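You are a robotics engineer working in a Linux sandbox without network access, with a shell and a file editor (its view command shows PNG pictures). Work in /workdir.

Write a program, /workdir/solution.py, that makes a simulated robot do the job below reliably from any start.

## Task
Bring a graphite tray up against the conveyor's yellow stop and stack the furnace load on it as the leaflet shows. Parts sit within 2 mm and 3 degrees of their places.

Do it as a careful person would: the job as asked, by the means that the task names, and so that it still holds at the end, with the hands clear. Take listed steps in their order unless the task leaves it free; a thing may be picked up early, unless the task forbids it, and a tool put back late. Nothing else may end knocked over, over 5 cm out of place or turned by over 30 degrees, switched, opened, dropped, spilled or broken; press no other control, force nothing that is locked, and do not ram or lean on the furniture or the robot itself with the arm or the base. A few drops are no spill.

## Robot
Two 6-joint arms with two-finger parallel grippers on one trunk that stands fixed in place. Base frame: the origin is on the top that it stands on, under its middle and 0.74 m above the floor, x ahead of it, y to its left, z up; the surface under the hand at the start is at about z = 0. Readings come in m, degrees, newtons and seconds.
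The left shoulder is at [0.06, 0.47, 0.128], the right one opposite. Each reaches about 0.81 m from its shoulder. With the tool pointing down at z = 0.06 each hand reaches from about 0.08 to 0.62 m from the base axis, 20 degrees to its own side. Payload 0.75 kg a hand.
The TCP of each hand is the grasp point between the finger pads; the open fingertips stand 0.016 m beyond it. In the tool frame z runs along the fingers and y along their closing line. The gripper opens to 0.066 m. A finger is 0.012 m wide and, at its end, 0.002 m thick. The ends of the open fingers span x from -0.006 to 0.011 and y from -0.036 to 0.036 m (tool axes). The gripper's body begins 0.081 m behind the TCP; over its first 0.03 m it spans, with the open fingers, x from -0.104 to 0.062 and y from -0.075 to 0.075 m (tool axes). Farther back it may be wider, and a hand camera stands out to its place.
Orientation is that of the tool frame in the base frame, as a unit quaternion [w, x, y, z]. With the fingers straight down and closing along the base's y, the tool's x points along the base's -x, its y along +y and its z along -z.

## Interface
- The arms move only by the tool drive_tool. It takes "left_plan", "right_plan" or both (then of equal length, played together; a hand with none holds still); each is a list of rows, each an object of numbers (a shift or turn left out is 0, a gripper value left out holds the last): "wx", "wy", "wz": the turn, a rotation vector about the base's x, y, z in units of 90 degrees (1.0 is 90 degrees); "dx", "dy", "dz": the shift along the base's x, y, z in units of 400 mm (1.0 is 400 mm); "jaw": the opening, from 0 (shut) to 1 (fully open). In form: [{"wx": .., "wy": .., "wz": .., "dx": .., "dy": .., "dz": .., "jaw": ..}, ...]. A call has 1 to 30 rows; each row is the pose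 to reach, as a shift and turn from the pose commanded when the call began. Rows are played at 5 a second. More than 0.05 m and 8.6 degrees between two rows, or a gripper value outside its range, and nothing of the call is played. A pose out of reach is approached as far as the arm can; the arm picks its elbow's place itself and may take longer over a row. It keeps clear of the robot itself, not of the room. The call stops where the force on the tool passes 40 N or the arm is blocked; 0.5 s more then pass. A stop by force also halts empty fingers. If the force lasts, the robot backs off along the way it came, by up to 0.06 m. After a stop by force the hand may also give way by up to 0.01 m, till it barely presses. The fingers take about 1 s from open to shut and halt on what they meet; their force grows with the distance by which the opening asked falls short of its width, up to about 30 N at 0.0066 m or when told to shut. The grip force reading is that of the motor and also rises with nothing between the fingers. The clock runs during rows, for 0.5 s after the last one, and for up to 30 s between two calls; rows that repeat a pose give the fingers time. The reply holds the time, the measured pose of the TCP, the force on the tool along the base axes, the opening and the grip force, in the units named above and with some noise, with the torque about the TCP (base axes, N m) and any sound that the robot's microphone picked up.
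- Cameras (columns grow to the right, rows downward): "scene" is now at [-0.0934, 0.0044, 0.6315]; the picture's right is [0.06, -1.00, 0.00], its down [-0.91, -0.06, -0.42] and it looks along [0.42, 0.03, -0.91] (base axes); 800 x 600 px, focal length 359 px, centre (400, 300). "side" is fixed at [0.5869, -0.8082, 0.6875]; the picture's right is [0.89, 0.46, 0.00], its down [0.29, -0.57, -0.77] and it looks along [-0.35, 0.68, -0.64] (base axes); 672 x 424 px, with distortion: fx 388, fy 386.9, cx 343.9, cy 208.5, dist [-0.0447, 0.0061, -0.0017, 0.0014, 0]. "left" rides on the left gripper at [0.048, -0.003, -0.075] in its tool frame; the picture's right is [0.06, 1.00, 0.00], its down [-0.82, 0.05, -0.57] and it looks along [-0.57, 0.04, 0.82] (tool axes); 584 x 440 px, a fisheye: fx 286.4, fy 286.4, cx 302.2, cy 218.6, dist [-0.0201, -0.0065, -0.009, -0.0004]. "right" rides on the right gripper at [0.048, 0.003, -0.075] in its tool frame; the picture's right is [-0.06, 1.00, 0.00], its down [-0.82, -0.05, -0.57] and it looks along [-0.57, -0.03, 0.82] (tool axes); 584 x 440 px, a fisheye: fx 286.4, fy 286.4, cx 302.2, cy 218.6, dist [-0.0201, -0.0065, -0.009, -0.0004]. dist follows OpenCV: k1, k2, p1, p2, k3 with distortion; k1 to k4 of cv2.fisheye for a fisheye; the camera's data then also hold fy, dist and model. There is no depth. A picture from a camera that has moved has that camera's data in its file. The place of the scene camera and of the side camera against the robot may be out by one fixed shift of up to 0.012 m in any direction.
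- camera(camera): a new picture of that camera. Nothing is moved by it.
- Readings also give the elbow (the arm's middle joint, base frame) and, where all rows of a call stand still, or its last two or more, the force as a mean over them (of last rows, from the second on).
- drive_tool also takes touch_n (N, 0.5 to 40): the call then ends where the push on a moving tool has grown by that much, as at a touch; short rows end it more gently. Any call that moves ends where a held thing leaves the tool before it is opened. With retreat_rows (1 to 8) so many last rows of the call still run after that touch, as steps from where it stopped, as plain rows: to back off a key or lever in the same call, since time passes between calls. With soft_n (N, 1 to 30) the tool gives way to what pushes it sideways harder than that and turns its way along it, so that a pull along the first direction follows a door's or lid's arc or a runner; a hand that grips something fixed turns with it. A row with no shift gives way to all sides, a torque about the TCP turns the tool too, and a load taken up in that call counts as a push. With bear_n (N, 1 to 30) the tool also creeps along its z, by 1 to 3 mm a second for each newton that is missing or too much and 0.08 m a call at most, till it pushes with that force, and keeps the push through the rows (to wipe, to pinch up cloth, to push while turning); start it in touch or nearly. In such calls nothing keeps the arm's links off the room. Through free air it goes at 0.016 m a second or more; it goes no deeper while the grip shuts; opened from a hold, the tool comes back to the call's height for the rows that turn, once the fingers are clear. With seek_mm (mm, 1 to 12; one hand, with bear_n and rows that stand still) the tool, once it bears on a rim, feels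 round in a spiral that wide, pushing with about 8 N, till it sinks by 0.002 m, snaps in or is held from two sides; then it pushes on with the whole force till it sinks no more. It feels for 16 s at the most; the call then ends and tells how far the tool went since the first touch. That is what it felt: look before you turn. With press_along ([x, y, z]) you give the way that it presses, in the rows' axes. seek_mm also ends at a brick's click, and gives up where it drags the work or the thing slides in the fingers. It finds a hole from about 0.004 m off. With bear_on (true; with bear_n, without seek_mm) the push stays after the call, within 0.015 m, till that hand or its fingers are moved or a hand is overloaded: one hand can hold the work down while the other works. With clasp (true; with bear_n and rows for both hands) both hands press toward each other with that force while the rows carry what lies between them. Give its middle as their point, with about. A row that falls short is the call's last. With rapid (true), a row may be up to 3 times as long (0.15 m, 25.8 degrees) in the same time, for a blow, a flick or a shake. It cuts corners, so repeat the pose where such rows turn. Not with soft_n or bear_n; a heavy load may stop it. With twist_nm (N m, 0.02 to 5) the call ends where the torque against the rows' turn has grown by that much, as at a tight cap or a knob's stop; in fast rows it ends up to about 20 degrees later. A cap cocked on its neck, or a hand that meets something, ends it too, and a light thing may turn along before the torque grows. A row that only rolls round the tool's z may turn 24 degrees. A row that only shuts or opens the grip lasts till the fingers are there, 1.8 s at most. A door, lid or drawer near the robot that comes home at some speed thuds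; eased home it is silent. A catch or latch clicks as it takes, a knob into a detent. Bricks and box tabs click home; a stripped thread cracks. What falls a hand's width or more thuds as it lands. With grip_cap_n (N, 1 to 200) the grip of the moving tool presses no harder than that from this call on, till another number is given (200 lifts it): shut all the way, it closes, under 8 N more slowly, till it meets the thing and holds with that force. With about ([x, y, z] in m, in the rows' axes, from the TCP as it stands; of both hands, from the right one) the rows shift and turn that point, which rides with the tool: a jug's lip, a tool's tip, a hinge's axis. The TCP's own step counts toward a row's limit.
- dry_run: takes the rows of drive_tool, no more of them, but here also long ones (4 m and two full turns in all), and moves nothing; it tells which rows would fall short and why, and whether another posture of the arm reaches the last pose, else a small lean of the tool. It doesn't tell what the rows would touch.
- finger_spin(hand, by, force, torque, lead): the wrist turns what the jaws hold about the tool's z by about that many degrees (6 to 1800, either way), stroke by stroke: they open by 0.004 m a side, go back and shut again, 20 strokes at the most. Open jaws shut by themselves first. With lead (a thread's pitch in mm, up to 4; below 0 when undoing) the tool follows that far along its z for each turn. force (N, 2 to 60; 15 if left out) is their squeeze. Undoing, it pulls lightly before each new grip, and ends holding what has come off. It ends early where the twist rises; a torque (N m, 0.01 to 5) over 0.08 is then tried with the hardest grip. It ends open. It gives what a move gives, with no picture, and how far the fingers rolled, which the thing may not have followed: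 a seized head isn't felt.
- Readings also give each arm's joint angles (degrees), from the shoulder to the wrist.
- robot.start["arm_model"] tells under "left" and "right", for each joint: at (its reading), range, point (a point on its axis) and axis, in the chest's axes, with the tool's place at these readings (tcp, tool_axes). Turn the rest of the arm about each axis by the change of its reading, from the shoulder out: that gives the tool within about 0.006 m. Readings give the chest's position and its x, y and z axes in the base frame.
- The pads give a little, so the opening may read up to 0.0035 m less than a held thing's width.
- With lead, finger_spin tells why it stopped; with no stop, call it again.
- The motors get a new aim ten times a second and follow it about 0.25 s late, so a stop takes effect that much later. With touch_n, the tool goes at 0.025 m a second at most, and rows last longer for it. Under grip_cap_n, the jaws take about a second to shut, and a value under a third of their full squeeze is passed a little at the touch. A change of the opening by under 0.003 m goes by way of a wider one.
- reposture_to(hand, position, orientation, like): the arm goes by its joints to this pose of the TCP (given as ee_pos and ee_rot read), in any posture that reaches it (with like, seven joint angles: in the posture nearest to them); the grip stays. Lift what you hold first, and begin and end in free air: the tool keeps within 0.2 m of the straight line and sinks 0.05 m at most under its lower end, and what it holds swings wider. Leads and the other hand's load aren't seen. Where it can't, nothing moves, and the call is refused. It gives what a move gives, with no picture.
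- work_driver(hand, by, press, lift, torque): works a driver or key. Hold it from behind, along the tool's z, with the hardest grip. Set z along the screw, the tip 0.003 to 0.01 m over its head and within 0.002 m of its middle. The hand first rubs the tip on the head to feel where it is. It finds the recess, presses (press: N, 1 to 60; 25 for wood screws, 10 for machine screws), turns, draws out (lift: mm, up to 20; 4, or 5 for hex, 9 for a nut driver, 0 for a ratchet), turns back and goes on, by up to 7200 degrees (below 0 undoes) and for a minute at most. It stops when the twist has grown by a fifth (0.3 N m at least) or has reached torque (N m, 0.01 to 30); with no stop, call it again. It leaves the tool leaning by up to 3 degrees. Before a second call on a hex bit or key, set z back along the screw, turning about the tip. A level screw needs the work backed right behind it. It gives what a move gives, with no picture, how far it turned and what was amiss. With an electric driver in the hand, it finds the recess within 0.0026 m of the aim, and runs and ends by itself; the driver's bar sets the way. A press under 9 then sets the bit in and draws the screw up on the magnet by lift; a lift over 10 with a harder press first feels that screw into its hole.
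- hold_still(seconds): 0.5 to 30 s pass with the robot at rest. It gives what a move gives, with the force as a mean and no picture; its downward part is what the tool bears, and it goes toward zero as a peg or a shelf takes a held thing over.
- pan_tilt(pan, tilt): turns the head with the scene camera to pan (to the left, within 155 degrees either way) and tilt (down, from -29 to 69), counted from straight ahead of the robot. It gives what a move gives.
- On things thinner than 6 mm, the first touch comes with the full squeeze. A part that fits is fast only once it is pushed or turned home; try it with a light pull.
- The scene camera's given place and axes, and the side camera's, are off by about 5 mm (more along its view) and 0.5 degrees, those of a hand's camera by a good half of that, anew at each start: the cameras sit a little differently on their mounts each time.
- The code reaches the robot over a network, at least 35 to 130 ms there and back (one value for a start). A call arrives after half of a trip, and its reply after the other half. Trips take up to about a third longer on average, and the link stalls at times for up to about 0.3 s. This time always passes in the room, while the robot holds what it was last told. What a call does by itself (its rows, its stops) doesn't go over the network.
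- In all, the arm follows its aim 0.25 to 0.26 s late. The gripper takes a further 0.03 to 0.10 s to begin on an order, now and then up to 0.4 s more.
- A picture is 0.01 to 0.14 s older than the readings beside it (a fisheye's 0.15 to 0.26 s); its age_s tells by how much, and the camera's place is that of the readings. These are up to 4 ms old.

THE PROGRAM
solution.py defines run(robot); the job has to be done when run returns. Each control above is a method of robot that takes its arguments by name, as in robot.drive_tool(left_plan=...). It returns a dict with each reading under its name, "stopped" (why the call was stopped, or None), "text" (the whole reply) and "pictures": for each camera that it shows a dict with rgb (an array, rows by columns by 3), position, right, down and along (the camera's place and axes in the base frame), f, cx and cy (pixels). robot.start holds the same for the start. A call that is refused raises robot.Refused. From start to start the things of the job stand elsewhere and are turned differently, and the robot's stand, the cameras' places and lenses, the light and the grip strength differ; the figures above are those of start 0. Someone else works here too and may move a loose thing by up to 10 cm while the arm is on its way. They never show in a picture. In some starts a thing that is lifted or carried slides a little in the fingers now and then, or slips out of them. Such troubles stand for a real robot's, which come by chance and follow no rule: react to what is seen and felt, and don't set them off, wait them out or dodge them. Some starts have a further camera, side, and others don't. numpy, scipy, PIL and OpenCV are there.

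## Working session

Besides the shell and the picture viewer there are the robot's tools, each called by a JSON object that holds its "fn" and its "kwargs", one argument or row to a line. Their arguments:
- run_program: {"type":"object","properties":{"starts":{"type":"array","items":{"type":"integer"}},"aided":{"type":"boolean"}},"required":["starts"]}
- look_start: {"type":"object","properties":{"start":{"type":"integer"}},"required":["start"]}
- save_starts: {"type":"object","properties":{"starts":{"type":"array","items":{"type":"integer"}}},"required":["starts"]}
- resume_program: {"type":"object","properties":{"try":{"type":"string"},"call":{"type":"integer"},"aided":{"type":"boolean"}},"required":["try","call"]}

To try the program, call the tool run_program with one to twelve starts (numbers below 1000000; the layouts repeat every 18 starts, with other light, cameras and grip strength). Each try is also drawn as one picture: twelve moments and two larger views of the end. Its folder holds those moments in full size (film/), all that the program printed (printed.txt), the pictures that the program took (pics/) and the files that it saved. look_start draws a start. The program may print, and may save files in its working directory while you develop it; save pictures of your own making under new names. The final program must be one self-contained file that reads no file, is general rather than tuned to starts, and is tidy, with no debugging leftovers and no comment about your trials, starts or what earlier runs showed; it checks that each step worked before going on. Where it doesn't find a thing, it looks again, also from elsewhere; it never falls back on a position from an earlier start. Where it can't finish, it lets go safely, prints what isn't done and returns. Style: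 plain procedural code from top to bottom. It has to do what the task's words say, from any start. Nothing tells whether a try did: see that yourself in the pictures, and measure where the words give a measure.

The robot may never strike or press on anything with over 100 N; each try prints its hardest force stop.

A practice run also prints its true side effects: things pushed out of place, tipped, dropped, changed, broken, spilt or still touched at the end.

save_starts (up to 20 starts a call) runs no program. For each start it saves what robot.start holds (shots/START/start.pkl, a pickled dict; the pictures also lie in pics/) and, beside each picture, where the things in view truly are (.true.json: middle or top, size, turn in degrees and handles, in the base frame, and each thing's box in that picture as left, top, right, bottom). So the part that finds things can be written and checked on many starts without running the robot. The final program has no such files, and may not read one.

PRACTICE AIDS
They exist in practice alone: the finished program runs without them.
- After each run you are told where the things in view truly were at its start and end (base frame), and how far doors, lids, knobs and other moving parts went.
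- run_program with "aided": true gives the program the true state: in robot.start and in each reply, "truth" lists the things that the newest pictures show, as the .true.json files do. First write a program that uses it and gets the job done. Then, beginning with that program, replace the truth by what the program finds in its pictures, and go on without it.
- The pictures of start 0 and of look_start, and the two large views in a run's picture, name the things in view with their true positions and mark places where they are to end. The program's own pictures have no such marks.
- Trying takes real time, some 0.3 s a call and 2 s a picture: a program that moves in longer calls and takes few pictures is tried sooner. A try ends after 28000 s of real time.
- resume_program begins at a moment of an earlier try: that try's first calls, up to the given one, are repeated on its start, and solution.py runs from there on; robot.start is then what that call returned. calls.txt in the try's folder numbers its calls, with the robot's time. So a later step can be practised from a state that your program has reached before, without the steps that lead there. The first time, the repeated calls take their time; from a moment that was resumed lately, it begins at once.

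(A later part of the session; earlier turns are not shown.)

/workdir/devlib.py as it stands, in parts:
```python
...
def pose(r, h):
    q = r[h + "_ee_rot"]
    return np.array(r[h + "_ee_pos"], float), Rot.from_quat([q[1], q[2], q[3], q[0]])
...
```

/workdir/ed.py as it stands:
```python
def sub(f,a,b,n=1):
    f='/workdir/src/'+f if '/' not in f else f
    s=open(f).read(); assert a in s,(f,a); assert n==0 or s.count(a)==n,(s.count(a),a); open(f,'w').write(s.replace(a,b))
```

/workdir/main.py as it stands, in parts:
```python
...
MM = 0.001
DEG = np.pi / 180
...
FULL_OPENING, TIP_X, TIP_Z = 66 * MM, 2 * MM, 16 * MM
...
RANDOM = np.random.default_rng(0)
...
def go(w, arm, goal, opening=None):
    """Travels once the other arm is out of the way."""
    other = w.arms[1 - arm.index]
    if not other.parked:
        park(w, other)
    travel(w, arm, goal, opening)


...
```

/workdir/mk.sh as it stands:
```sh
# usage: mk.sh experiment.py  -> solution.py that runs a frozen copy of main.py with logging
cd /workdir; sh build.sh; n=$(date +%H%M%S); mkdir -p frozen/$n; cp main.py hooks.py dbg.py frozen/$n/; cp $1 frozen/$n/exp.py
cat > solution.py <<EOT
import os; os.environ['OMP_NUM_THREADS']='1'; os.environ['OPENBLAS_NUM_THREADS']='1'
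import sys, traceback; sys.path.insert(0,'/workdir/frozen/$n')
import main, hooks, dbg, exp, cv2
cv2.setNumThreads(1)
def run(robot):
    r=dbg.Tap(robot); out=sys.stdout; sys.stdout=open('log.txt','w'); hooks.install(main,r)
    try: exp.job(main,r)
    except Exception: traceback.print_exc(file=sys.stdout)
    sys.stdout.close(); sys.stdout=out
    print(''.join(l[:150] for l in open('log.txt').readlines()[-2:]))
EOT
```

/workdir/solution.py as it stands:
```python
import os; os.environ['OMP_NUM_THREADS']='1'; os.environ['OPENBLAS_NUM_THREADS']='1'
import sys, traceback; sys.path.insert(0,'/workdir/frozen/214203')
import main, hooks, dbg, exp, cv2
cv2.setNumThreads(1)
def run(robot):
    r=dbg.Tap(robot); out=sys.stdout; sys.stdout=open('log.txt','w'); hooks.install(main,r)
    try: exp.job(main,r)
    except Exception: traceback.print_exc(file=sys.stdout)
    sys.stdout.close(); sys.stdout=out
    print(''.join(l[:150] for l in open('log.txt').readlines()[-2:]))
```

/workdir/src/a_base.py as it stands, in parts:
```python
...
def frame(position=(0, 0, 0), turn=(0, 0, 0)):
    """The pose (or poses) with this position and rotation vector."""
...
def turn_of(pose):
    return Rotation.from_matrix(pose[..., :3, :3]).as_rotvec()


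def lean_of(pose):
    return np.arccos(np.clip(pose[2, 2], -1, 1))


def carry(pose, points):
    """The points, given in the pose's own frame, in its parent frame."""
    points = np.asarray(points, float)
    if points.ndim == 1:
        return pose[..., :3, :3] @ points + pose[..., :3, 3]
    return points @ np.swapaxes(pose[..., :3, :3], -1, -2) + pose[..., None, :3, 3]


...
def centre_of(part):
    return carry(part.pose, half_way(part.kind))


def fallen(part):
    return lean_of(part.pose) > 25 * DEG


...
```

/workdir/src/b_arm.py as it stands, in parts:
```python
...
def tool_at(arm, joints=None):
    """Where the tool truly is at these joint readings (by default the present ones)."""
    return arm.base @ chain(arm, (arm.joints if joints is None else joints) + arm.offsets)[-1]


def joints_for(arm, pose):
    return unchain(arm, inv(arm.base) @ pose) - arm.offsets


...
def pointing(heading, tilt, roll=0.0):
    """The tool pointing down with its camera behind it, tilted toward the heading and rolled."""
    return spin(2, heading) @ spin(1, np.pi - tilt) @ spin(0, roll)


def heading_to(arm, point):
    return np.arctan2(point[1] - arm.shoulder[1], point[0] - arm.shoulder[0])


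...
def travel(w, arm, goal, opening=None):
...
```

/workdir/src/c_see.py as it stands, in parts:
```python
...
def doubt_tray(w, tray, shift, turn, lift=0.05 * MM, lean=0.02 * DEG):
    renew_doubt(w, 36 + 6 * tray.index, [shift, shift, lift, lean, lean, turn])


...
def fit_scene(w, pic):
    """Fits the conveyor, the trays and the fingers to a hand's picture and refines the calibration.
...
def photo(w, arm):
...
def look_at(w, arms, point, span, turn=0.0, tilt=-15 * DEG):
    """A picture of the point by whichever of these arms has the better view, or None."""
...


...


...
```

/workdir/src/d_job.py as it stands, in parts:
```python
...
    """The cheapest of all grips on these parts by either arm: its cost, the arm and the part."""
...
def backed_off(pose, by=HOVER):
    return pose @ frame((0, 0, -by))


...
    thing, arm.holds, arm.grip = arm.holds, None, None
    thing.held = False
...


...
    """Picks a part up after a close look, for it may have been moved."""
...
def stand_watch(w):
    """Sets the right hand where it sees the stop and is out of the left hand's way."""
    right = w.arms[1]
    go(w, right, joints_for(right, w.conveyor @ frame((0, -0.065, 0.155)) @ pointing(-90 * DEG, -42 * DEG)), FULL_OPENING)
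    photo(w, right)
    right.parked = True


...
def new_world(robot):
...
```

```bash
def identify(w, pic, evidence, spot):
    """The part that best explains a patch at this spot, or None. Once the work has begun, a part
    may also lie on its side or its head, or lean on the rim of a pocket."""
    fits, uneven = [], spot[2] > BELT_TOP + MM
    for kind, shape in SHAPES.items():
        for lean in [0] + shape.falls * w.begun:
            lying = 0 < lean < np.pi
            outlines = [match_outline(pic, evidence, kind, frame(spot) @ resting(kind, heading, lean))
                        for heading in np.arange(18 if lying else 1) * 20 * DEG]
            for outline, pose in sorted(outlines, key=lambda found: -found[0])[:4]:
                if outline > 0.25:
                    sigmas = part_sigmas(2 * MM, 1.5 * MM if uneven else MM, (8 if lying else 4 if uneven else 0.2) * DEG)
                    fit = fit_thing(w, pic, kind, pose, sigmas)
                    fit.score = fit.match + match_outline(pic, evidence, kind, fit.pose)[0] - 0.1 * (lean > 0)
                    fits.append(fit)
    fits = [fit for fit in fits if fit.sight > 0.5 and fit.match > 0.5]
    return max(fits, key=lambda fit: fit.score, default=None)


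def open_view(w, pic, points):
    """Which points the picture shows well enough to find a part there."""
    reach = points - pic.pose[:3, 3]
    good = (norm(reach, axis=1) < 0.4) & (-reach[:, 2] > 0.6 * norm(reach, axis=1))
    for corner in hoop(15 * MM, 0, 4):
        good &= look_up(pic.classes, pixels_of(pic, points + corner), UNSEEN) != UNSEEN
    good[good] = ~hidden(pic.pose[:3, 3], points[good], room_solids(w) + [thing_solids(tray)[0] for tray in w.trays])
    return good


def patches(w, pic, evidence, height):
    """The spots at this height where something of a part's size stands out."""
    steps = np.arange(-110, 111) * 3 * MM
    spots = grid(pic.pose[0, 3] + steps, pic.pose[1, 3] + steps, [height + 0.01])
    plan = look_up(evidence, pixels_of(pic, spots), 0).reshape(len(steps), -1).astype(np.float32)
    blob = cv2.GaussianBlur(plan, (0, 0), 3) - cv2.GaussianBlur(plan, (0, 0), 9)
    peaks = np.flatnonzero((blob > 0.3) & (blob == cv2.dilate(blob, np.ones((9, 9)))) & (cv2.GaussianBlur(plan, (0, 0), 3) > -0.2))
    peaks = peaks[open_view(w, pic, spots[peaks])]
    return list(spots[peaks[np.argsort(-blob.ravel()[peaks])]] - (0, 0, 0.01))


def loose_parts(w):
    return [part for part in w.parts if not part.held and not part.place]


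def forget(w, part):
    w.parts = [other for other in w.parts if other is not part]
    w.last_seen = centre_of(part)


def note_parts(w, pic):
    """Brings the list of loose parts up to date with what the picture shows."""
    loose, eye, last_seen = loose_parts(w), pic.pose[:3, 3], w.last_seen
    centres = np.array([centre_of(part) for part in loose]).reshape(-1, 3)
    doubted = [part for part, shown, centre in zip(loose, open_view(w, pic, centres), centres)
               if shown and norm(centre - eye) < max(0.25, part.span)]
    astray = w.begun and (len(w.parts) < PART_COUNT or any(centre_of(part)[2] > BELT_TOP for part in doubted))
    for part in doubted:
        forget(w, part)
    surfaces = grounds(w)[:None if astray else 1]
    which = cast(eye, pic.rays @ pic.pose[:3, :3].T, [ground.solid for ground in surfaces] + obstacles(w), 1.5 * MM)[1]
    for index, ground in enumerate(surfaces):
        evidence = stands_out(pic, spread_out(pic, which == index) & (pic.classes != UNSEEN), ground.colour)
        known = [np.r_[centre_of(part)[:2], ground.height] for part in doubted if 0 < centre_of(part)[2] - ground.height < 30 * MM]
        for spot in known + patches(w, pic, evidence, ground.height):
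            if any(norm(centre_of(part) - spot - (0, 0, 0.01)) < 20 * MM for part in w.parts):
                continue
            fit = identify(w, pic, evidence, spot)
            if fit is None or any(norm(centre_of(part) - centre_of(fit)) < 19 * MM for part in w.parts):
                continue
            same = [part for part in doubted if norm(centre_of(part) - centre_of(fit)) < 12 * MM]
            part = same[0] if same else Record(span=np.inf, held=False, place=None, moves=0, failures=0)
            if fit.span < 1.3 * part.span or norm(centre_of(part) - centre_of(fit)) > 4 * MM:
                part.kind, part.pose, part.span = fit.kind, fit.pose, fit.span
            w.parts.append(part)
            doubted = [other for other in doubted if other is not part]
    w.last_seen = centre_of(doubted[0]) if doubted else last_seen


def seek_parts(w, enough, radius=1.0):
    """Looks outward from where a part was last seen, until enough is found or all has been seen."""
    cells = grid(np.arange(-0.02, 0.68, 0.02), np.arange(-0.56, 0.59, 0.02), [0.01])
    for ground in sorted(grounds(w), key=lambda ground: ground.height) if w.begun else []:
        over = distance(cells * (1, 1, 0) + (0, 0, ground.height - 5 * MM), [ground.solid]) < 0
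        cells[over, 2] = ground.height + 0.01
    reach = np.min([norm(cells[:, :2] - arm.shoulder[:2], axis=1) for arm in w.arms], 0)
    centre = w.last_seen
    cells = cells[(reach < 0.69) & (distance(cells, room_solids(w)) > 8 * MM) & (norm(cells[:, :2] - centre[:2], axis=1) < radius)]
    while len(cells) and not enough():
        worth = np.exp(-norm(cells[:, :2] - centre[:2], axis=1) / 0.15)
        target = np.argmax((norm(cells[:, None] - cells, axis=2) < 0.1) @ worth)
        pic = look_at(w, w.arms, cells[target], RANDOM.uniform(0.22, 0.28) if w.begun else 0.28, RANDOM.uniform(-30, 30) * DEG)
        done = norm(cells - cells[target], axis=1) < (0.03 if pic else 0.06)
        if pic:
            note_parts(w, pic)
            done |= open_view(w, pic, cells)
        cells = cells[~done]
    return enough()


'''
open('src/'+C,'w').write(s)
sub(C,'''def covered(pic, pose, solids, grow):
    """The pixels in which these solids show, from a camera at this pose."""
    rows, columns = pic.rgb.shape[:2]
    hit = cast(pose[:3, 3], pic.rays @ pose[:3, :3].T, solids, grow)[1] >= 0
    return cv2.resize(hit.reshape(rows // 4, columns // 4).astype(np.uint8), (columns, rows), interpolation=cv2.INTER_NEAREST) > 0
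''','''def spread_out(pic, flags):
    """Turns a flag for each of pic.rays into one for each pixel."""
    return flags.reshape(len(pic.rgb) // 4, -1).repeat(4, 0).repeat(4, 1)


def covered(pic, pose, solids, grow):
    """The pixels in which these solids show, from a camera at this pose."""
    return spread_out(pic, cast(pose[:3, 3], pic.rays @ pose[:3, :3].T, solids, grow)[1] >= 0)
''')
E
PYTHONPATH=$PYTHONPATH:. python tmp/e1.py
cat > src/d_job.py <<'E'
# ---------------------------------------------------------------- choosing grips

def cheapest(arm, poses, costs, points, solids, limit=np.inf):
    """Which of these tool poses costs least, with its strain and any tight squeeze on the way in."""
    ways = poses[:, None] @ frame(np.outer((0, 0.2, 0.55, 1), (0, 0, -HOVER)))
    costs = costs + strain(arm, joints_for(arm, ways[:, [0, -1]])).max(1)
    solids = [solid for solid in solids if distance(poses[::50, :3, 3], [solid]).min() < 0.2] + [box(-1, 1, -1, 1, -1, -2 * MM)]
    order, found = np.argsort(costs), None
    for batch in np.split(order, np.arange(8, len(order), 48)):
        if costs[batch[0]] >= limit:
            break
        room = clearance(ways[batch], points, solids).min(1)
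        total = np.where(room > 0.8 * MM, costs[batch] + (np.maximum(0, 6 * MM - room) / (2 * MM)) ** 2, np.inf)
        if total.min() < limit:
            limit, found = total.min(), batch[np.argmin(total)]
    return (np.inf, None) if found is None else (limit, poses[found])


def gripping(kind, heading, tilt, roll=0.0, shift=0.0):
    """The tool's pose in a grip on a part that stands at the origin."""
    return raised(pointing(heading, tilt, roll), SHAPES[kind].tips) @ frame(np.multiply.outer(shift, (1, 0, 0)) - (TIP_X, 0, TIP_Z))


def upright_grips(part, tilt_costs):
    """Tool poses, their costs and the width to span, given what each tilt costs afterwards."""
    heading, tilt, roll, shift = grid(np.arange(24) * 15 * DEG, np.arange(len(TILTS)), (-10 * DEG, 0, 10 * DEG), (-2 * MM, 0, 2 * MM)).T
    tilt, axis = tilt.astype(int), carry(part.pose, (0, 0, SHAPES[part.kind].tips))
    poses = frame(axis - (0, 0, SHAPES[part.kind].tips)) @ gripping(part.kind, heading, TILTS[tilt], roll, shift)
    costs = tilt_costs[tilt] + np.abs(TILTS[tilt]) / (20 * DEG) + np.abs(roll) / (5 * DEG) + np.abs(shift) / (2 * MM)
    return [(poses, costs, SHAPES[part.kind].width)]


def fallen_grips(part):
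    """Grips across a fallen part, the better the more they lean toward its top, so that it can be
    stood up; and grips on its ends, with which it can only be moved."""
    shape, axis = SHAPES[part.kind], part.pose[:3, 2]
    facing_top, on_head = np.arctan2(axis[1], axis[0]), axis[2] < -0.7
    inward = frame((-TIP_X, 0, 5 * MM - TIP_Z))
    heading, tilt, roll = grid(np.arange(0, 360, 15 if on_head else 180), np.arange(-45, 46, 5), (-15, 0, 15)).T * DEG
    across = frame(carry(part.pose, (0, 0, 3 * MM if on_head else shape.waist))) @ pointing(facing_top + heading, tilt, roll) @ inward
    grips = [(across, np.arccos(-across[:, :3, 2] @ axis) / (5 * DEG) - 9 + np.abs(roll) / (3 * DEG), 2 * shape.steps[0, 0])]
    if not on_head:
        heading, tilt = grid((-90, 90), np.arange(-40, 41, 5)).T * DEG
        ends = frame(centre_of(part)) @ pointing(facing_top + heading, tilt) @ inward
        grips.append((ends, 15 + np.abs(tilt) / (20 * DEG), shape.steps[-1, 2] + 4 * MM))
    return grips


def plan_grip(w, arm, part, tilt_costs, limit=np.inf):
    """The best grip on a part: its cost, the tool's pose and the opening."""
    best = (np.inf, None, None)
    for poses, costs, width in fallen_grips(part) if fallen(part) else upright_grips(part, tilt_costs):
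        for opening in width + MM * np.array([16, 11, 7]):
            cost, pose = cheapest(arm, poses, costs, hand_points(opening), obstacles(w), min(limit, best[0]))
            if pose is not None:
                best = cost, pose, opening
    return best


def plan_release(w, arm, grip, width, target, costs=0):
    """The cost of the best tool pose in which to set a part down on the target, and that pose."""
    poses = target @ spin(2, np.arange(48) * 7.5 * DEG) @ inv(grip)
    return cheapest(arm, poses, costs, hand_points(width + 14 * MM), obstacles(w))


def release_costs(w, arm, kind, target):
    return np.array([plan_release(w, arm, inv(gripping(kind, 0.0, tilt)), SHAPES[kind].width, target)[0] for tilt in TILTS])


def best_grip(w, parts, tilt_costs=(0 * TILTS, 0 * TILTS), per_move=3):
    """The cheapest of all grips on these parts by either arm: its cost, the arm and the part."""
    best = (np.inf, None, None)
    choices = [(2 * part.failures + per_move * part.moves + 0.5 * arm.parked, arm, part) for arm in w.arms for part in parts]
    for weight, arm, part in sorted(choices, key=lambda c: c[0] + 5 * norm(c[2].pose[:3, 3] - c[1].shoulder)):
        if norm(part.pose[:3, 3] - arm.shoulder) < 0.75:
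            cost = weight + plan_grip(w, arm, part, tilt_costs[arm.index], best[0] - weight)[0]
            if cost < best[0]:
                best = cost, arm, part
    return best


def plan_aside(w, arm, taker):
    """The tool's pose with the held part on a clear spot of the table where the taker can fetch it:
    so that the part ends upright if that can be done, else on its side, else as it was picked up."""
    part, grip = arm.holds, arm.grip
    spots = grid(np.arange(0.07, 0.5, 0.01), np.arange(-0.45, 0.3, 0.01), [0])
    room = distance(spots + (0, 0, 0.01), obstacles(w))
    reach = np.array([norm(spots[:, :2] - other.shoulder[:2], axis=1) for other in (arm, taker)])
    costs = np.maximum(0, (0.1 if arm.righting else 0.06) - room) / 0.01 + np.maximum(0, np.abs(reach - 0.38) - 0.1).sum(0) / 0.03
    costs += norm(spots[:, :2] - part.pose[:2, 3], axis=1)
    squared = grip @ spin(2, np.arctan2(-grip[1, 0], grip[1, 1]))
    leans = [lean for lean in DEG * np.arange(0, 41, 10) if lean < SHAPES[part.kind].rights] + [90 * DEG, 110 * DEG, 125 * DEG]
    stances = [squared @ inv(resting(part.kind, 0.0, sign * lean)) for lean in leans for sign in (1, -1)]
    for stance in [stance for stance in stances if stance[2, 2] < -0.6 and abs(grip[1, 2]) < 0.5] + [arm.stance]:
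        whims = RANDOM.uniform(0, 2 * arm.righting, 48)
        options = [(costs[i], *plan_release(w, arm, stance, arm.opening + MM, frame(spots[i]), whims)) for i in np.argsort(costs)[:150:10]]
        _, cost, pose = min(options, key=lambda option: option[0] + option[1])
        if cost < 8 or (stance is arm.stance and pose is not None):
            return pose
    raise Setback("there is no free spot on the table")


# ---------------------------------------------------------------- picking up and setting down

def backed_off(pose, by=HOVER):
    return pose @ frame((0, 0, -by))


def descend(w, arm, pose):
    """Comes in to this pose along the tool's axis."""
    start = backed_off(pose, 0.7 * HOVER)
    settle(w, arm, joints_for(arm, start), MM, 2, pose[:3, 2])
    drive(w, arm, straight(arm, start, backed_off(pose, 2 * MM), 5 * MM))
    miss = tool_at(arm)[:3, 3] - pose[:3, 3]
    if norm(np.cross(miss, pose[:3, 2])) > 5 * MM or miss[2] > 9 * MM:
        raise Setback(f"the {arm.name} hand did not get to its grip")
    if miss[2] > 1.5 * MM:
        dip(w, arm, miss[2] - 0.5 * MM)


def close_on(w, arm, thing, narrowest, widest):
    """Shuts the jaws, which bring the thing between them into line, and checks what they hold.
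    Notes its pose in the tool's frame (`grip`) and that of the ground below it (`stance`)."""
    opening = arm.opening
    set_jaws(w, arm, 0)
    if not narrowest < arm.opening < widest:
        set_jaws(w, arm, opening)
        raise Setback(f"the {arm.name} hand missed the {thing.kind}")
    grip, pivot = inv(tool_at(arm)) @ thing.pose, frame((TIP_X, 0, TIP_Z))
    if abs(grip[1, 2]) < 0.5:
        grip = pivot @ frame(turn=np.cross(grip[:3, 2], (0, -grip[1, 2], 0))) @ inv(pivot) @ grip
        grip[1, 3] = 0
    lowest = carry(thing.pose, thing_points(thing.kind))[:, 2].min()
    arm.stance, arm.righting = inv(tool_at(arm)) @ frame(np.r_[thing.pose[:2, 3], lowest]), fallen(thing)
    arm.holds, arm.grip, arm.grasp, thing.held = thing, grip, grip, True


def let_go(w, arm, play=15.5 * MM):
    thing, arm.holds, arm.grip = arm.holds, None, None
    thing.held = False
    set_jaws(w, arm, arm.opening + play)


def withdraw(w, arm):
    """Draws the hand straight back, edging away from anything that it or its load would graze."""
    here, points, solids = tool_at(arm), moving_points(arm, arm.opening), obstacles(w)
    sides = frame(np.vstack([(0, 0, 0), hoop(4 * MM, 2 * MM, 8)])[:9 if arm.holds else 1]) @ here
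    if arm.holds and arm.righting:
        sides = raised(sides, 8 * MM)
    room = clearance(sides[:, None] @ frame(np.outer((0.2, 0.5, 0.75, 1), (0, 0, -HOVER))), points, solids).min(1)
    side = sides[np.argmax(np.minimum(room, 4 * MM))]
    drive(w, arm, np.vstack([straight(arm, here, side), straight(arm, side, backed_off(side))]))


def measure_grip(w, arm, pic):
    """Finds from a picture how the held part sits in the fingers, if it can be made out. A picture
    is least sure of distance, so the height at which it was gripped counts too, unless it has slid."""
    part, tool = arm.holds, tool_at(arm)
    sigmas = part_sigmas(2.5 * MM, 2.5 * MM, 4 * DEG)
    fit = fit_thing(w, pic, part.kind, part.pose, sigmas)
    if fit.match < 0.62:
        pads = tool @ frame((TIP_X, 0, TIP_Z - 4 * MM))
        slides = [pads @ frame((x * MM, 0, z * MM), (0, turn * DEG, 0)) @ inv(pads)
                  for x, z, turn in product((-5, 0, 5), (0, 5), (-14, 0, 14))]
        fit = max([fit] + [fit_thing(w, pic, part.kind, slide @ part.pose, sigmas) for slide in slides], key=lambda f: f.evidence)
    if fit.match < 0.5:
        return False
    middle = (0, 0, SHAPES[part.kind].tips + 4 * MM)
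    sight = carry(fit.pose, middle) - pic.pose[:3, 3]
    rise = (carry(fit.pose, middle) - carry(tool @ arm.grasp, middle)) @ fit.pose[:3, 2]
    if abs(rise) > 2.2 * MM:
        arm.grasp, rise = inv(tool) @ fit.pose, 0
    part.pose = frame(-0.5 * rise * sight / (sight @ fit.pose[:3, 2])) @ fit.pose
    arm.grip = inv(tool) @ part.pose
    return True


def pick(w, arm, part, tilt_costs=0 * TILTS):
    """Picks a part up after a close look, for it may have been moved."""
    kind, was_fallen = part.kind, fallen(part)
    part.failures += 1
    for looks in range(4):
        _, pose, opening = plan_grip(w, arm, part, tilt_costs)
        if pose is None:
            raise Setback(f"there is no grip on the {kind}")
        move = inv(tool_at(arm)) @ backed_off(pose)
        if looks and norm(move[:3, 3]) < 20 * MM and norm(turn_of(move)) < 8 * DEG:
            break
        if was_fallen and not looks:
            pic = look_at(w, [arm], centre_of(part), 0.16, RANDOM.uniform(-45, 45) * DEG)
            if pic:
                note_parts(w, pic)
        else:
            go(w, arm, joints_for(arm, backed_off(pose)), None if looks else FULL_OPENING)
            arm.bias += 0.6 * (joints_for(arm, backed_off(pose)) - arm.joints)
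            note_parts(w, photo(w, arm))
        if part.kind != kind or fallen(part) != was_fallen or not any(part is other for other in w.parts):
            raise Setback(f"the {kind} is no longer where it was")
    else:
        go(w, arm, joints_for(arm, backed_off(pose)))
    set_jaws(w, arm, opening)
    descend(w, arm, pose)
    width = SHAPES[kind].width
    close_on(w, arm, part, *((10 * MM, opening - 4 * MM) if was_fallen else (width - 5 * MM, width + 2 * MM)))
    withdraw(w, arm)
    if not was_fallen and not measure_grip(w, arm, photo(w, arm)):
        raise Setback(f"the {kind} cannot be made out in the fingers")
    part.failures -= 1


def lower_onto(w, arm, target, gap, tolerance):
    """Lines the held thing up this far above its target and lowers it. Gives how high it stays."""
    goal = joints_for(arm, raised(target, gap) @ inv(arm.grip))
    settle(w, arm, dipped(arm, goal, -5 * MM), tolerance, 8)
    dip(w, arm, arm.holds.pose[2, 3] - target[2, 3] + 4 * MM)
    return arm.holds.pose[2, 3] - target[2, 3]


def carry_over(w, arm, pose):
    goal = joints_for(arm, raised(pose, 35 * MM))
    go(w, arm, goal)
    arm.bias += 0.6 * (goal - arm.joints)


def put_aside(w, arm, taker):
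    """Sets the held part down on the table. One that had fallen is looked at again afterwards."""
    part, pose = arm.holds, plan_aside(w, arm, taker)
    target = pose @ arm.grip
    carry_over(w, arm, pose)
    if not arm.righting:
        measure_grip(w, arm, photo(w, arm))
    lower_onto(w, arm, target, 3 * MM * arm.righting, 2 * MM)
    relax(w, arm)
    let_go(w, arm)
    part.pose, part.span, part.moves = frame(np.r_[part.pose[:2, 3], 0]), 0.3, part.moves + 1
    withdraw(w, arm)
    if arm.righting:
        forget(w, part)
        count = len(w.parts)
        seek_parts(w, lambda: len(w.parts) > count, 0.15)


def move_aside(w, parts, taker=None):
    """Moves whichever of these parts is easiest to grip to a clear spot, if any can be gripped."""
    _, arm, part = best_grip(w, parts)
    if arm:
        pick(w, arm, part)
        put_aside(w, arm, taker or w.arms[1])
    return arm is not None


def make_room(w):
    """Moves the parts that the finished stack would put out of reach."""
    stack = placed(w.conveyor, [box(-TRAY_X, TRAY_X, 0, 2 * TRAY_Y, 0, STACK_TOP)])
    bare = Record(**{**vars(w), "parts": [], "reserved": stack})
    for _ in range(8):
        near = [part for part in loose_parts(w) if part.kind != "ring" and distance([part.pose[:3, 3]], stack)[0] < 0.11]
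        if not move_aside(w, [part for part in near if fallen(part) or best_grip(bare, [part], per_move=0)[0] > 5 + 2 * part.failures]):
            return


# ---------------------------------------------------------------- loading a tray

def places_on(tray, kind):
    return [Record(kind=kind, tray=tray, seat=frame(xy + (-RECESS,)), part=None, failures=0) for xy in (SEATS if kind == "post" else POCKETS)]


def seat(w, arm, place):
    """Sets the held part into its pocket or seat; how deep it goes tells whether it is in."""
    part, tray = arm.holds, place.tray
    pose = plan_release(w, arm, arm.grip, SHAPES[part.kind].width, tray.pose @ place.seat)[1]
    if pose is None:
        raise Setback(f"the {part.kind} cannot be set down as it is held")
    turn = inv(tray.pose @ place.seat) @ pose @ arm.grip
    carry_over(w, arm, pose)
    for tries in range(4):
        if tries:
            shift_tool(w, arm, (0, 0, 20 * MM))
        doubt_tray(w, tray, 0.7 * MM, 0.2 * DEG)
        pic = photo(w, arm)
        if not measure_grip(w, arm, pic) or (tray.index not in pic.trays and not place.failures):
            place.failures += 1
            raise Setback(f"the {part.kind} or its place cannot be made out")
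        if lower_onto(w, arm, pic.trays.get(tray.index, tray.pose) @ place.seat @ turn, RECESS, 0.35 * MM) < 0.8 * RECESS:
            break
    else:
        place.failures += 1
        if place.failures % 2:
            raise Setback(f"the {part.kind} does not go into its place")
    relax(w, arm)
    let_go(w, arm)
    part.place, place.part = place, part
    withdraw(w, arm)
    check_seated(w, place, photo(w, arm))


def check_seated(w, place, pic):
    """A part that has not gone in leans on the rim. A doubtful one is looked at from more sides,
    and one that is not right counts as loose again."""
    part, errors = place.part, []
    for turn in (None, 60 * DEG, -60 * DEG, 0.0):
        if turn is not None:
            pic = look_at(w, w.arms, centre_of(part), 0.15, turn)
        if pic:
            target = pic.trays.get(place.tray.index, place.tray.pose) @ place.seat
            fit = fit_thing(w, pic, place.kind, target, part_sigmas(1.5 * MM, 1.5 * MM, 4 * DEG), part)
            if fit.sight > 0.45 and fit.match > 0.55:
                error = inv(target) @ fit.pose
                errors.append(np.r_[error[:2, 2] / (3.6 * DEG), error[:2, 3] / (2.5 * MM)].reshape(2, 2))
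        if errors and norm(np.mean(errors, 0), axis=1).max() < (0.65, 0.8, 1, 1)[len(errors) - 1]:
            return True
    part.place, place.part, part.span = None, None, np.inf
    if errors:
        part.pose = fit.pose
    else:
        forget(w, part)
    return False


def inspect(w, places):
    """Looks over a tray: where it lies, whether its parts are seated, and whether others lie on it."""
    tray = places[0].tray
    for half in (-1, 1):
        pic = look_at(w, w.arms, carry(tray.pose, (0, half * 0.06, 0)), 0.19, RANDOM.uniform(-20, 20) * DEG)
        doubt_tray(w, tray, 1.5 * MM, 0.5 * DEG)
        if pic:
            fit_scene(w, pic)
        if not pic or tray.index not in pic.trays:
            refind_tray(w, tray)
            continue
        for place in places:
            if place.part and half * (place.seat[1, 3] + MM) > 0:
                check_seated(w, place, pic)
        note_parts(w, pic)


def fill(w, place):
    """Takes a part to the place, or else does what has to come first: clears the conveyor of strays,
    finds a part, stands it up, hands it on to the other arm, or moves its neighbours."""
    if move_aside(w, [part for part in loose_parts(w) if centre_of(part)[2] > BELT_TOP]):
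        return
    parts = [part for part in loose_parts(w) if part.kind == place.kind]
    if not parts:
        for part in loose_parts(w):
            part.span = np.inf
        if not seek_parts(w, lambda: any(part.kind == place.kind for part in loose_parts(w))):
            raise Setback(f"a {place.kind} is missing")
        return
    upright = [part for part in parts if not fallen(part)]
    costs = [release_costs(w, arm, place.kind, place.tray.pose @ place.seat) for arm in w.arms]
    taker = min(w.arms, key=lambda arm: costs[arm.index].min())
    direct, arm, part = best_grip(w, upright, costs, per_move=0)
    if direct < best_grip(w, upright)[0] + costs[taker.index].min() + 3:
        pick(w, arm, part, costs[arm.index])
        seat(w, arm, place)
    elif np.isinf(costs[taker.index].min()):
        raise Setback(f"the place of a {place.kind} cannot be reached")
    elif not move_aside(w, upright, taker) and not move_aside(w, parts, taker):
        if not move_aside(w, [other for other in loose_parts(w) if any(norm(centre_of(other) - centre_of(part)) < 0.1 for part in parts)]):
            for part in parts:
                forget(w, part)
            raise Setback(f"no {place.kind} can be gripped")


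def load(w, places):
    """Fills the places in their order, and ends with a look that finds them all right."""
    if any(place.part or place.failures for place in places):
        inspect(w, places)
    for _ in range(3):
        empty = [place for place in places if not place.part]
        for place in empty:
            for _ in range(8):
                if not place.part:
                    fill(w, place)
            if not place.part:
                raise Setback(f"a {place.kind} could not be placed")
        if not empty:
            return
        inspect(w, places)
    raise Setback("the parts do not stay in their places")


# ---------------------------------------------------------------- the trays
# The left hand carries them. It sees little past its load, so the right hand's camera guides it.

def on_belt(along):
    """A tray's place in the middle of the belt, in the conveyor's frame."""
    return frame((0, along, BELT_TOP + TRAY_THICK))


def tray_error(target, tray):
    """How far the tray's worst corner is from its place: across the belt, along it, and in height."""
    corners = np.c_[SEATS, np.zeros(4)]
    return np.abs(carry(inv(target) @ tray.pose, corners) - corners).max(0)


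def stand_watch(w):
    """Sets the right hand where it sees the stop and is out of the left hand's way."""
    right = w.arms[1]
    go(w, right, joints_for(right, w.conveyor @ frame((0, -0.065, 0.155)) @ pointing(-90 * DEG, -42 * DEG)), FULL_OPENING)
    photo(w, right)
    right.parked = True


def sight_tray(w, tray, place):
    """Measures the tray from the watching hand. Gives where the place, set on the conveyor, lies."""
    pic = photo(w, w.arms[1])
    if tray.index not in pic.trays:
        raise Setback("the tray cannot be made out")
    return pic.conveyor @ place


def take_tray(w, tray):
    """Grips a tray across the middle of its handle, after a last look at whether it is still there."""
    left, grip = w.arms[0], raised(pointing(-90 * DEG, 0.0), 6 * MM) @ frame((-TIP_X, 0, -TIP_Z))
    stand_watch(w)
    for _ in range(3):
        go(w, left, joints_for(left, backed_off(tray.pose @ grip)), FULL_OPENING)
        doubt_tray(w, tray, 3 * MM, DEG, MM, 0.5 * DEG)
        pic = photo(w, left)
        if tray.index in pic.trays:
            break
        refind_tray(w, tray)
    else:
        raise Setback("the tray cannot be made out")
    set_jaws(w, left, 2 * HANDLE_X + 18 * MM)
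    descend(w, left, pic.trays[tray.index] @ grip)
    doubt_tray(w, tray, 1.5 * MM, 0.5 * DEG)
    if tray.index not in photo(w, left).trays:
        raise Setback("the tray is no longer where it was")
    left.unloaded = left.bias.copy()
    close_on(w, left, tray, 2 * HANDLE_X - 4 * MM, 2 * HANDLE_X + 3 * MM)
    guide(w, raised(tray.pose, 18 * MM), 4 * MM)


def guide(w, pose, stride=8 * MM):
    """Takes the held tray straight to this pose, learning how far its weight bends the arm."""
    left = w.arms[0]
    goal = joints_for(left, pose @ inv(left.grip))
    drive(w, left, np.vstack([straight(left, tool_at(left), tool_at(left, goal), stride), goal]))
    left.bias += 0.7 * (goal - left.joints)


def carry_tray(w, tray, place, height):
    """Brings the held tray, level and clear of all below it, to at least this height above a place."""
    target = w.conveyor @ place
    level = max(carry(tray.pose, thing_points("tray"))[:, 2].max() + 22 * MM, target[2, 3] + height)
    guide(w, frame(np.r_[tray.pose[:2, 3], level], turn_of(target)), 4 * MM)
    guide(w, frame(np.r_[target[:2, 3], level], turn_of(target)))


def release_tray(w, tray):
    left = w.arms[0]
    relax(w, left)
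    let_go(w, left, 24 * MM)
    left.bias = left.unloaded
    withdraw(w, left)
    doubt_tray(w, tray, 2 * MM, DEG, 2 * MM, DEG)
    for arm in w.arms[::-1]:
        photo(w, arm)


def set_on_belt(w, tray):
    """Sets the held tray down: the lower one just short of the stop, the upper one at the far end."""
    place = on_belt(TRAY_Y + 7 * MM if tray is w.lower else BELT_END - TRAY_Y - 25 * MM)
    carry_tray(w, tray, place, 22 * MM)
    guide(w, raised(w.conveyor @ place, 22 * MM), 4 * MM)
    pic = photo(w, w.arms[1])
    lower_onto(w, w.arms[0], (pic.conveyor if tray.index in pic.trays else w.conveyor) @ place, 5 * MM, 0.6 * MM)
    release_tray(w, tray)


def push_tray(w, tray, way):
    """Pushes the tray by its handle with the shut fingertips, across the belt to its middle or along
    it to the stop. The push grows step by step, and ends when the tray is there or goes no farther."""
    left, direction = w.arms[0], w.conveyor[:3, :3] @ way
    contact = carry(tray.pose, -way * (HANDLE_X + 6 * MM, HANDLE_Y + 6 * MM, 0) + (0, 0, 9 * MM))
    pose = frame(contact) @ pointing(np.arctan2(direction[1], direction[0]), 20 * DEG) @ frame((2.4 * MM, 0, -TIP_Z))
    if np.isinf(strain(left, joints_for(left, pose))):
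        raise Setback("the tray cannot be pushed")
    go(w, left, joints_for(left, backed_off(pose)), 0)
    descend(w, left, pose)
    step = 6 * MM
    for _ in range(40):
        drive(w, left, straight(left, pose, frame(step * direction) @ pose, 2.5 * MM))
        pose = frame(step * direction) @ pose
        doubt_tray(w, tray, max(step, 2 * MM), 0.7 * DEG)
        remaining = -(inv(sight_tray(w, tray, on_belt(TRAY_Y))) @ tray.pose)[:3, 3] @ way
        if remaining < 0.3 * MM or (pose - tool_at(left))[:3, 3] @ direction > 24 * MM:
            break
        step = np.clip(remaining + 3 * MM * abs(way[1]), MM, 8 * MM)
    here = tool_at(left)
    drive(w, left, straight(left, here, frame(-6 * MM * direction) @ here, 3 * MM))
    withdraw(w, left)


def square_up(w):
    """Makes the lower tray lie in the middle of the belt and against the stop."""
    tray = w.lower
    stand_watch(w)
    for pushes in range(6):
        doubt_tray(w, tray, 2 * MM, 0.7 * DEG)
        target = sight_tray(w, tray, on_belt(TRAY_Y))
        across, gap = (inv(target) @ tray.pose)[0, 3], tray_error(target, tray)[1]
        if abs(across) > (1.1 + 0.2 * pushes) * MM and gap < 10 * MM:
            push_tray(w, tray, np.array([-np.sign(across), 0, 0]))
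        elif gap > (0.8 + 0.3 * pushes) * MM:
            push_tray(w, tray, np.array([0, -1, 0]))
        else:
            return
    raise Setback("the tray does not lie against the stop")


def bring_to_stop(w):
    error = tray_error(w.conveyor @ on_belt(TRAY_Y), w.lower)
    if error[1] > 15 * MM or error[2] > 3 * MM:
        take_tray(w, w.lower)
        set_on_belt(w, w.lower)
    square_up(w)


def stack_tray(w):
    """Lowers the upper tray onto the posts, so that their pins come up through its corner holes."""
    tray, place = w.upper, inv(w.conveyor) @ raised(w.lower.pose, STOREY)
    take_tray(w, tray)
    carry_tray(w, tray, place, 32 * MM)
    for _ in range(4):
        guide(w, raised(sight_tray(w, tray, place), 20 * MM), 4 * MM)
        lower_onto(w, w.arms[0], sight_tray(w, tray, place), PIN, 0.6 * MM)
        if tray_error(sight_tray(w, tray, place), tray)[2] < 2.5 * MM:
            break
    release_tray(w, tray)
    if not is_stacked(w):
        raise Setback("the upper tray does not sit on the posts")


def is_stacked(w):
    return (tray_error(raised(w.lower.pose, STOREY), w.upper) < (4 * MM, 4 * MM, 3 * MM)).all()


# ---------------------------------------------------------------- the job

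def new_world(robot):
    start = robot.start
    w = Record(robot=robot, arms=[new_arm(start, "left", 0), new_arm(start, "right", 1)], trays=[], parts=[], reserved=[],
               conveyor=frame((0, 0, -1)), card=frame((0, 0, -1)), doubt=np.eye(51) * 1e-10,
               begun=False, upset=False, setbacks=0, last_seen=None, lost_tray=None)
    mast = hull(np.vstack([hoop(0.035, 0, 8) + end for end in ((0, 0, 0.1), (-0.12, 0, 0.6))]))
    w.fixtures = [box(LIMIT_AHEAD, 2, -2, 2, 0, 2), box(-2, 2, LIMIT_LEFT, 2, 0.06, 2), drum(0.055, 0, 0.06), drum(0.042, 0, 0.14), mast]
    for arm in w.arms:
        w.fixtures += placed(frame(arm.shoulder * (1, 1, 0)), [drum(0.105, 0, 0.02), drum(0.075, 0, 0.18)])
        renew_doubt(w, 18 * arm.index, arm_doubt())
    return w


def get_bearings(w):
    """Finds the conveyor, the trays and the leaflet, and calibrates both arms."""
    left, right = w.arms
    for arm in w.arms:
        park(w, arm)
    w.trays = []
    find_conveyor(w)
    pics = calibrate(w, left, [(0.04, 0.28, 0, -7), (0.06, 0.21, 50, -7), (0.08, 0.21, -40, 7), (0.3, 0.24, 30, -22), (0.5, 0.24, -60, -15)])
    pics += calibrate(w, right, [(0.04, 0.28, 0, -7), (0.06, 0.21, -50, -7), (0.08, 0.21, 40, 7), (0.0, 0.19, 90, -15)])
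    for arm in (right, left):
        pics.append(look_at(w, [arm], carry(w.card, (0.03, 0, 0.1)), 0.3, -heading_to(arm, w.card[:3, 3]), 22 * DEG))
        if find_card(w, [pic for pic in pics if pic and pic.fitted]):
            break
    if len(w.trays) < 2:
        raise Setback("the two trays were not found")
    w.lower, w.upper = sorted(w.trays, key=lambda tray: norm(tray.pose[:2, 3] - w.conveyor[:2, 3]))


def survey(w):
    w.last_seen = carry(w.conveyor, (0, -0.1, 0))
    seek_parts(w, lambda: len(w.parts) >= PART_COUNT)
    w.begun = True


def build_storey(w, places):
    """Loads the lower tray and sets the upper one on it. That goes back to the belt if it lies askew."""
    if is_stacked(w):
        return
    if tray_error(w.conveyor @ on_belt(carry(inv(w.conveyor), w.upper.pose[:3, 3])[1]), w.upper)[2] > 5 * MM:
        take_tray(w, w.upper)
        set_on_belt(w, w.upper)
    load(w, places)
    make_room(w)
    square_up(w)
    stack_tray(w)


def recover(w):
    """After a setback: empties the hands, draws them clear, and looks for whatever has gone astray."""
    for arm in w.arms:
        thing = arm.holds
        if has_slipped(arm):
            arm.holds, thing.held = None, False
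            if thing.kind == "tray":
                w.lost_tray, arm.bias = thing, arm.unloaded
            else:
                forget(w, thing)
        elif thing and thing.kind == "tray":
            set_on_belt(w, thing)
        if clearance(tool_at(arm), moving_points(arm, arm.opening), obstacles(w) + [loose_parts_layer()]) < 10 * MM:
            withdraw(w, arm)
        if arm.holds:
            put_aside(w, arm, w.arms[1])
    if w.lost_tray:
        refind_tray(w, w.lost_tray)
        w.lost_tray = None
    if w.begun:
        seek_parts(w, lambda: len(w.parts) >= PART_COUNT, 0.2)


def attempt(w, step, *arguments):
    """Does a step, and after a setback recovers and does what is left of it."""
    while True:
        try:
            if w.upset:
                recover(w)
                w.upset = False
            return step(w, *arguments)
        except (Setback, w.robot.Refused) as setback:
            print(f"Setback: {setback}.")
            w.upset, w.setbacks = True, w.setbacks + 1
            if w.setbacks > MOST_SETBACKS:
                raise Setback(setback) from None


def clear_hands(w):
    """Sets down whatever is still held and parks both arms."""
    for arm in w.arms:
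        for _ in range(3):
            try:
                if has_slipped(arm):
                    let_go(w, arm)
                elif arm.holds and arm.holds.kind == "tray":
                    set_on_belt(w, arm.holds)
                elif arm.holds:
                    put_aside(w, arm, arm)
                park(w, arm)
                break
            except (Setback, w.robot.Refused) as setback:
                print(f"Setback: {setback}.")


def run(robot):
    w = new_world(robot)
    to_do = ["bringing a tray to the stop", "loading it and stacking the second tray", "loading the bushes"]
    try:
        attempt(w, get_bearings)
        attempt(w, survey)
        attempt(w, make_room)
        attempt(w, bring_to_stop)
        to_do.pop(0)
        attempt(w, build_storey, places_on(w.lower, "ring") + places_on(w.lower, "post"))
        to_do.pop(0)
        attempt(w, load, places_on(w.upper, "bush"))
        to_do.pop(0)
    except Setback as setback:
        print(f"Giving up: {setback}.")
    clear_hands(w)
    print("Not done: " + "; ".join(to_do) + "." if to_do else "The load is stacked against the stop.")
E
python - <<'E'
import sys; sys.path.insert(0,'/workdir')
from ed import sub
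sub('a_base.py',"RANDOM = np","MOST_SETBACKS = 25\nRANDOM = np")
sub('b_arm.py',"holds=None, grip=None, grasp=None)","holds=None, grip=None, grasp=None,\n                 stance=None, righting=False, unloaded=None)")
E
sh build.sh; python -c "import main"; wc -l main.py
```

```text
1936 main.py
```

```bash
cd /workdir; python - <<'E'
import sys; sys.path.insert(0,'/workdir')
from ed import sub
D='d_job.py'
sub(D,'''    right = w.arms[1]
    go(w, right, joints_for(right, w.conveyor @ frame((0, -0.065, 0.155)) @ pointing(-90 * DEG, -42 * DEG)), FULL_OPENING)
    photo(w, right)
    right.parked = True
''','''    right = w.arms[1]
    goal = joints_for(right, w.conveyor @ frame((0, -0.065, 0.155)) @ pointing(-90 * DEG, -42 * DEG))
    if np.abs(right.joints - goal).max() > 3 * DEG:
        go(w, right, goal, FULL_OPENING)
''')
sub(D,'''    stand_watch(w)
    for _ in range(3):
        go(w, left, joints_for(left, backed_off(tray.pose @ grip)), FULL_OPENING)''','''    for _ in range(3):
        stand_watch(w)
        photo(w, w.arms[1])
        travel(w, left, joints_for(left, backed_off(tray.pose @ grip)), FULL_OPENING)''')
sub(D,"    go(w, left, joints_for(left, backed_off(pose)), 0)","    travel(w, left, joints_for(left, backed_off(pose)), 0)")
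sub(D,'''        pic = look_at(w, w.arms, carry(tray.pose, (0, half * 0.06, 0)), 0.19, RANDOM.uniform(-20, 20) * DEG)
        doubt_tray(w, tray, 1.5 * MM, 0.5 * DEG)
        if pic:
            fit_scene(w, pic)
''','''        doubt_tray(w, tray, 1.5 * MM, 0.5 * DEG)
        pic = look_at(w, w.arms, carry(tray.pose, (0, half * 0.06, 0)), 0.19, RANDOM.uniform(-20, 20) * DEG)
''')
E
cat > hooks.py <<'E'
"""Development prints, patched over the program's functions."""
import numpy as np, time
np.set_printoptions(suppress=True,precision=2,linewidth=200)
def install(M,robot):
    def wrap(name,after,before=None):
        f=getattr(M,name,None)
        if f is None: return
        def g(*a,**k):
            if before: before(*a,**k)
            r=f(*a,**k)
            if after: after(r,*a,**k)
            return r
        setattr(M,name,g)
    def P(*a): print(f'[{robot.n} {robot.t:.0f}s]',*a,flush=True)
    M.P=P; D=np.degrees; mm=lambda p:p[:3,3]*1000
    def truth(name,near):
        c=[t for t in (robot.truth or []) if name in t['name']]
        if not c: return None
        t=min(c,key=lambda t:np.linalg.norm(np.array(t['centre'])-near[:3]))
        return ([round(1000*v) for v in t['centre']],t['tilt'],t['yaw']) if np.hypot(*(np.array(t['centre'][:2])-near[:2]))<0.03 else None
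    M.truth=truth
    def desc(p): return f"{p.kind}({','.join(str(round(v*1000)) for v in M.centre_of(p))} lean {D(M.lean_of(p.pose)):.0f} to {D(np.arctan2(p.pose[1,2],p.pose[0,2])):.0f})"
    M.desc=desc
    def ph(pic,w,arm):
        pic.n=robot.n
        P('photo',arm.name,pic.fitted,pic.matched/(pic.shown+1e-9),pic.shown.astype(int),{k:(mm(M.inv(pic.conveyor)@v),D(M.turn_of(M.inv(pic.conveyor)@v))) for k,v in pic.trays.items()}.__repr__().replace('array','')) if hasattr(pic,'matched') else P('photo',arm.name)
    wrap('photo',ph)
    def cal(r,w,arm,v): P('CAL',arm.name,[int(100*p.matched[0]/p.shown[0]) for p in r],D(arm.offsets),'mount',mm(arm.mount),'base',(M.carry(arm.base,arm.shoulder)-arm.shoulder)*1000,D(M.turn_of(arm.base)))
    wrap('calibrate',cal)
    wrap('find_conveyor',lambda r,w:P('conveyor',mm(w.conveyor),D(M.turn_of(w.conveyor))))
    wrap('find_card',lambda r,w,p:P('card',r,mm(w.card),D(M.turn_of(w.card))))
    wrap('note_parts',lambda r,w,p:P('parts',len(w.parts),''.join(sorted(q.kind[0] for q in M.loose_parts(w))),*[f'ODD {desc(q)} {truth(q.kind,M.centre_of(q))}' for q in M.loose_parts(w) if M.fallen(q) or q.pose[2,3]>.02]))
    def tv(r,w,arm,goal,o=None): P('travel',arm.name,mm(M.tool_at(arm,goal)),'q',D(goal).round(),'miss',D(arm.joints-goal))
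    wrap('travel',tv)
    n0=[0]
    def st0(*a,**k): n0[0]=robot.n
    def st(r,w,arm,goal,*a,**k): P('settle',robot.n-n0[0],'miss',mm(M.tool_at(arm))-mm(M.tool_at(arm,goal)),'bias',D(arm.bias))
    wrap('settle',st,st0)
    wrap('descend',lambda r,w,arm,pose:P('descend miss',mm(M.tool_at(arm))-mm(pose),D(M.turn_of(M.tool_at(arm)@M.inv(pose))),'tilt',round(180-D(M.lean_of(pose)))))
    wrap('close_on',lambda r,w,arm,t,*a:P('CLOSED',t.kind,round(arm.opening*1000,1),'grip',mm(arm.grip),arm.grip[:3,2]))
    wrap('pick',None,lambda w,arm,part,*a:P('PICK',arm.name,desc(part),truth(part.kind,M.centre_of(part))))
    wrap('measure_grip',lambda r,w,arm,pic:P('inhand',r,mm(arm.grip),D(arm.grip[:2,2]),'grasp',mm(arm.grasp)))
    def lo(r,w,arm,target,*a):
        P('LOWERED',arm.holds.kind,mm(arm.holds.pose)-mm(target),'lean',D(arm.holds.pose[:2,2]),'tool',round(180-D(M.lean_of(M.tool_at(arm)))),'F',arm.reading[arm.name+'_ft_force'])
    wrap('lower_onto',lo)
    oft=M.fit_thing; fits=[]
    def ft(w,pic,kind,pose,*a):
        r=oft(w,pic,kind,pose,*a); fits.append((r,pose)); del fits[:-6]; return r
    M.fit_thing=ft
    def cs(r,w,place,pic):
        P('SEATED?',r,place.kind,mm(place.seat)[:2],*[f'[{f.sight:.2f} {f.match:.2f} {mm(M.inv(t)@f.pose).round(1)} {D((M.inv(t)@f.pose)[:2,2]).round(1)}]' for f,t in fits],truth(place.kind,mm(place.tray.pose@place.seat)/1000+(0,0,.01)))
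    wrap('check_seated',cs,lambda *a:fits.clear())
    wrap('guide',lambda r,w,p,*a:P('guided',mm(w.arms[0].holds.pose)-mm(p),D(M.turn_of(w.arms[0].holds.pose@M.inv(p))),'bias',D(w.arms[0].bias)))
    wrap('sight_tray',lambda r,w,t,p:P('SIGHT',mm(M.inv(r)@t.pose),D(M.turn_of(M.inv(r)@t.pose)),'tool',mm(M.tool_at(w.arms[0])),'F',w.arms[0].reading['left_ft_force'],truth('tray',t.pose[:3,3])))
    wrap('release_tray',lambda r,w,t:P('TRAY SET',mm(M.inv(w.conveyor)@t.pose),D(M.turn_of(M.inv(w.conveyor)@t.pose)),truth('tray',t.pose[:3,3])))
    wrap('refind_tray',lambda r,w,t:P('REFOUND',mm(t.pose),D(M.turn_of(t.pose)),truth('tray',t.pose[:3,3])))
    wrap('push_tray',None,lambda w,t,way:P('PUSH',way))
    wrap('put_aside',lambda r,w,arm,t:P('ASIDE'))
    wrap('recover',lambda r,w:P('RECOVERED',len(w.parts)))
    wrap('inspect',None,lambda w,p:P('INSPECT'))
    wrap('survey',lambda r,w:P('SURVEY',len(w.parts),''.join(sorted(q.kind[0] for q in w.parts))))
    for s in ('make_room','square_up','stack_tray'): wrap(s,None,lambda w,s=s:P(s.upper()))
E
cat > exp4.py <<'E'
import numpy as np
def job(M,robot):
    w=M.new_world(robot); rng=np.random.default_rng(int(robot.start['left_ee_pos'][1]*1e4)%1000)
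    try:
        M.attempt(w,M.get_bearings); M.attempt(w,M.survey); M.attempt(w,M.bring_to_stop)
        def drop(w,kind,share):
            parts=[p for p in M.loose_parts(w) if p.kind==kind and not M.fallen(p)]
            _,arm,part=M.best_grip(w,parts)
            M.pick(w,arm,part)
            a=M.tool_at(arm); b=M.carry(w.lower.pose,(rng.uniform(-.05,.05),rng.uniform(-.1,.05),0))
            p=a[:3,3]+(b-a[:3,3])*share; p[2]=.13 if share>.6 else .1
            M.go(w,arm,M.joints_for(arm,M.frame(p)@M.pointing(M.heading_to(arm,p),rng.uniform(-25,15)*M.DEG)))
            M.P('DROP',kind,p); M.forget(w,part); M.let_go(w,arm); robot.hold_still(seconds=1.5)
            M.seek_parts(w,lambda:len(w.parts)>=16,.2)
        def tidy(w):
            for _ in range(5):
                odd=[p for p in M.loose_parts(w) if M.fallen(p) or M.centre_of(p)[2]>.046]
                if not odd: return
                if not M.move_aside(w,odd): M.P('NO GRIP',*map(M.desc,odd)); return
        for kind,share in (('post',.2),('bush',.3),('bush',1),('post',1),('ring',1),('bush',.75),('post',.7),('bush',.1)):
            M.attempt(w,drop,kind,share); M.attempt(w,tidy)
            if w.setbacks>8: break
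    finally: M.clear_hands(w)
    M.P('DONE')
E
sh mk.sh exp4.py
```

```text
(no output)
```

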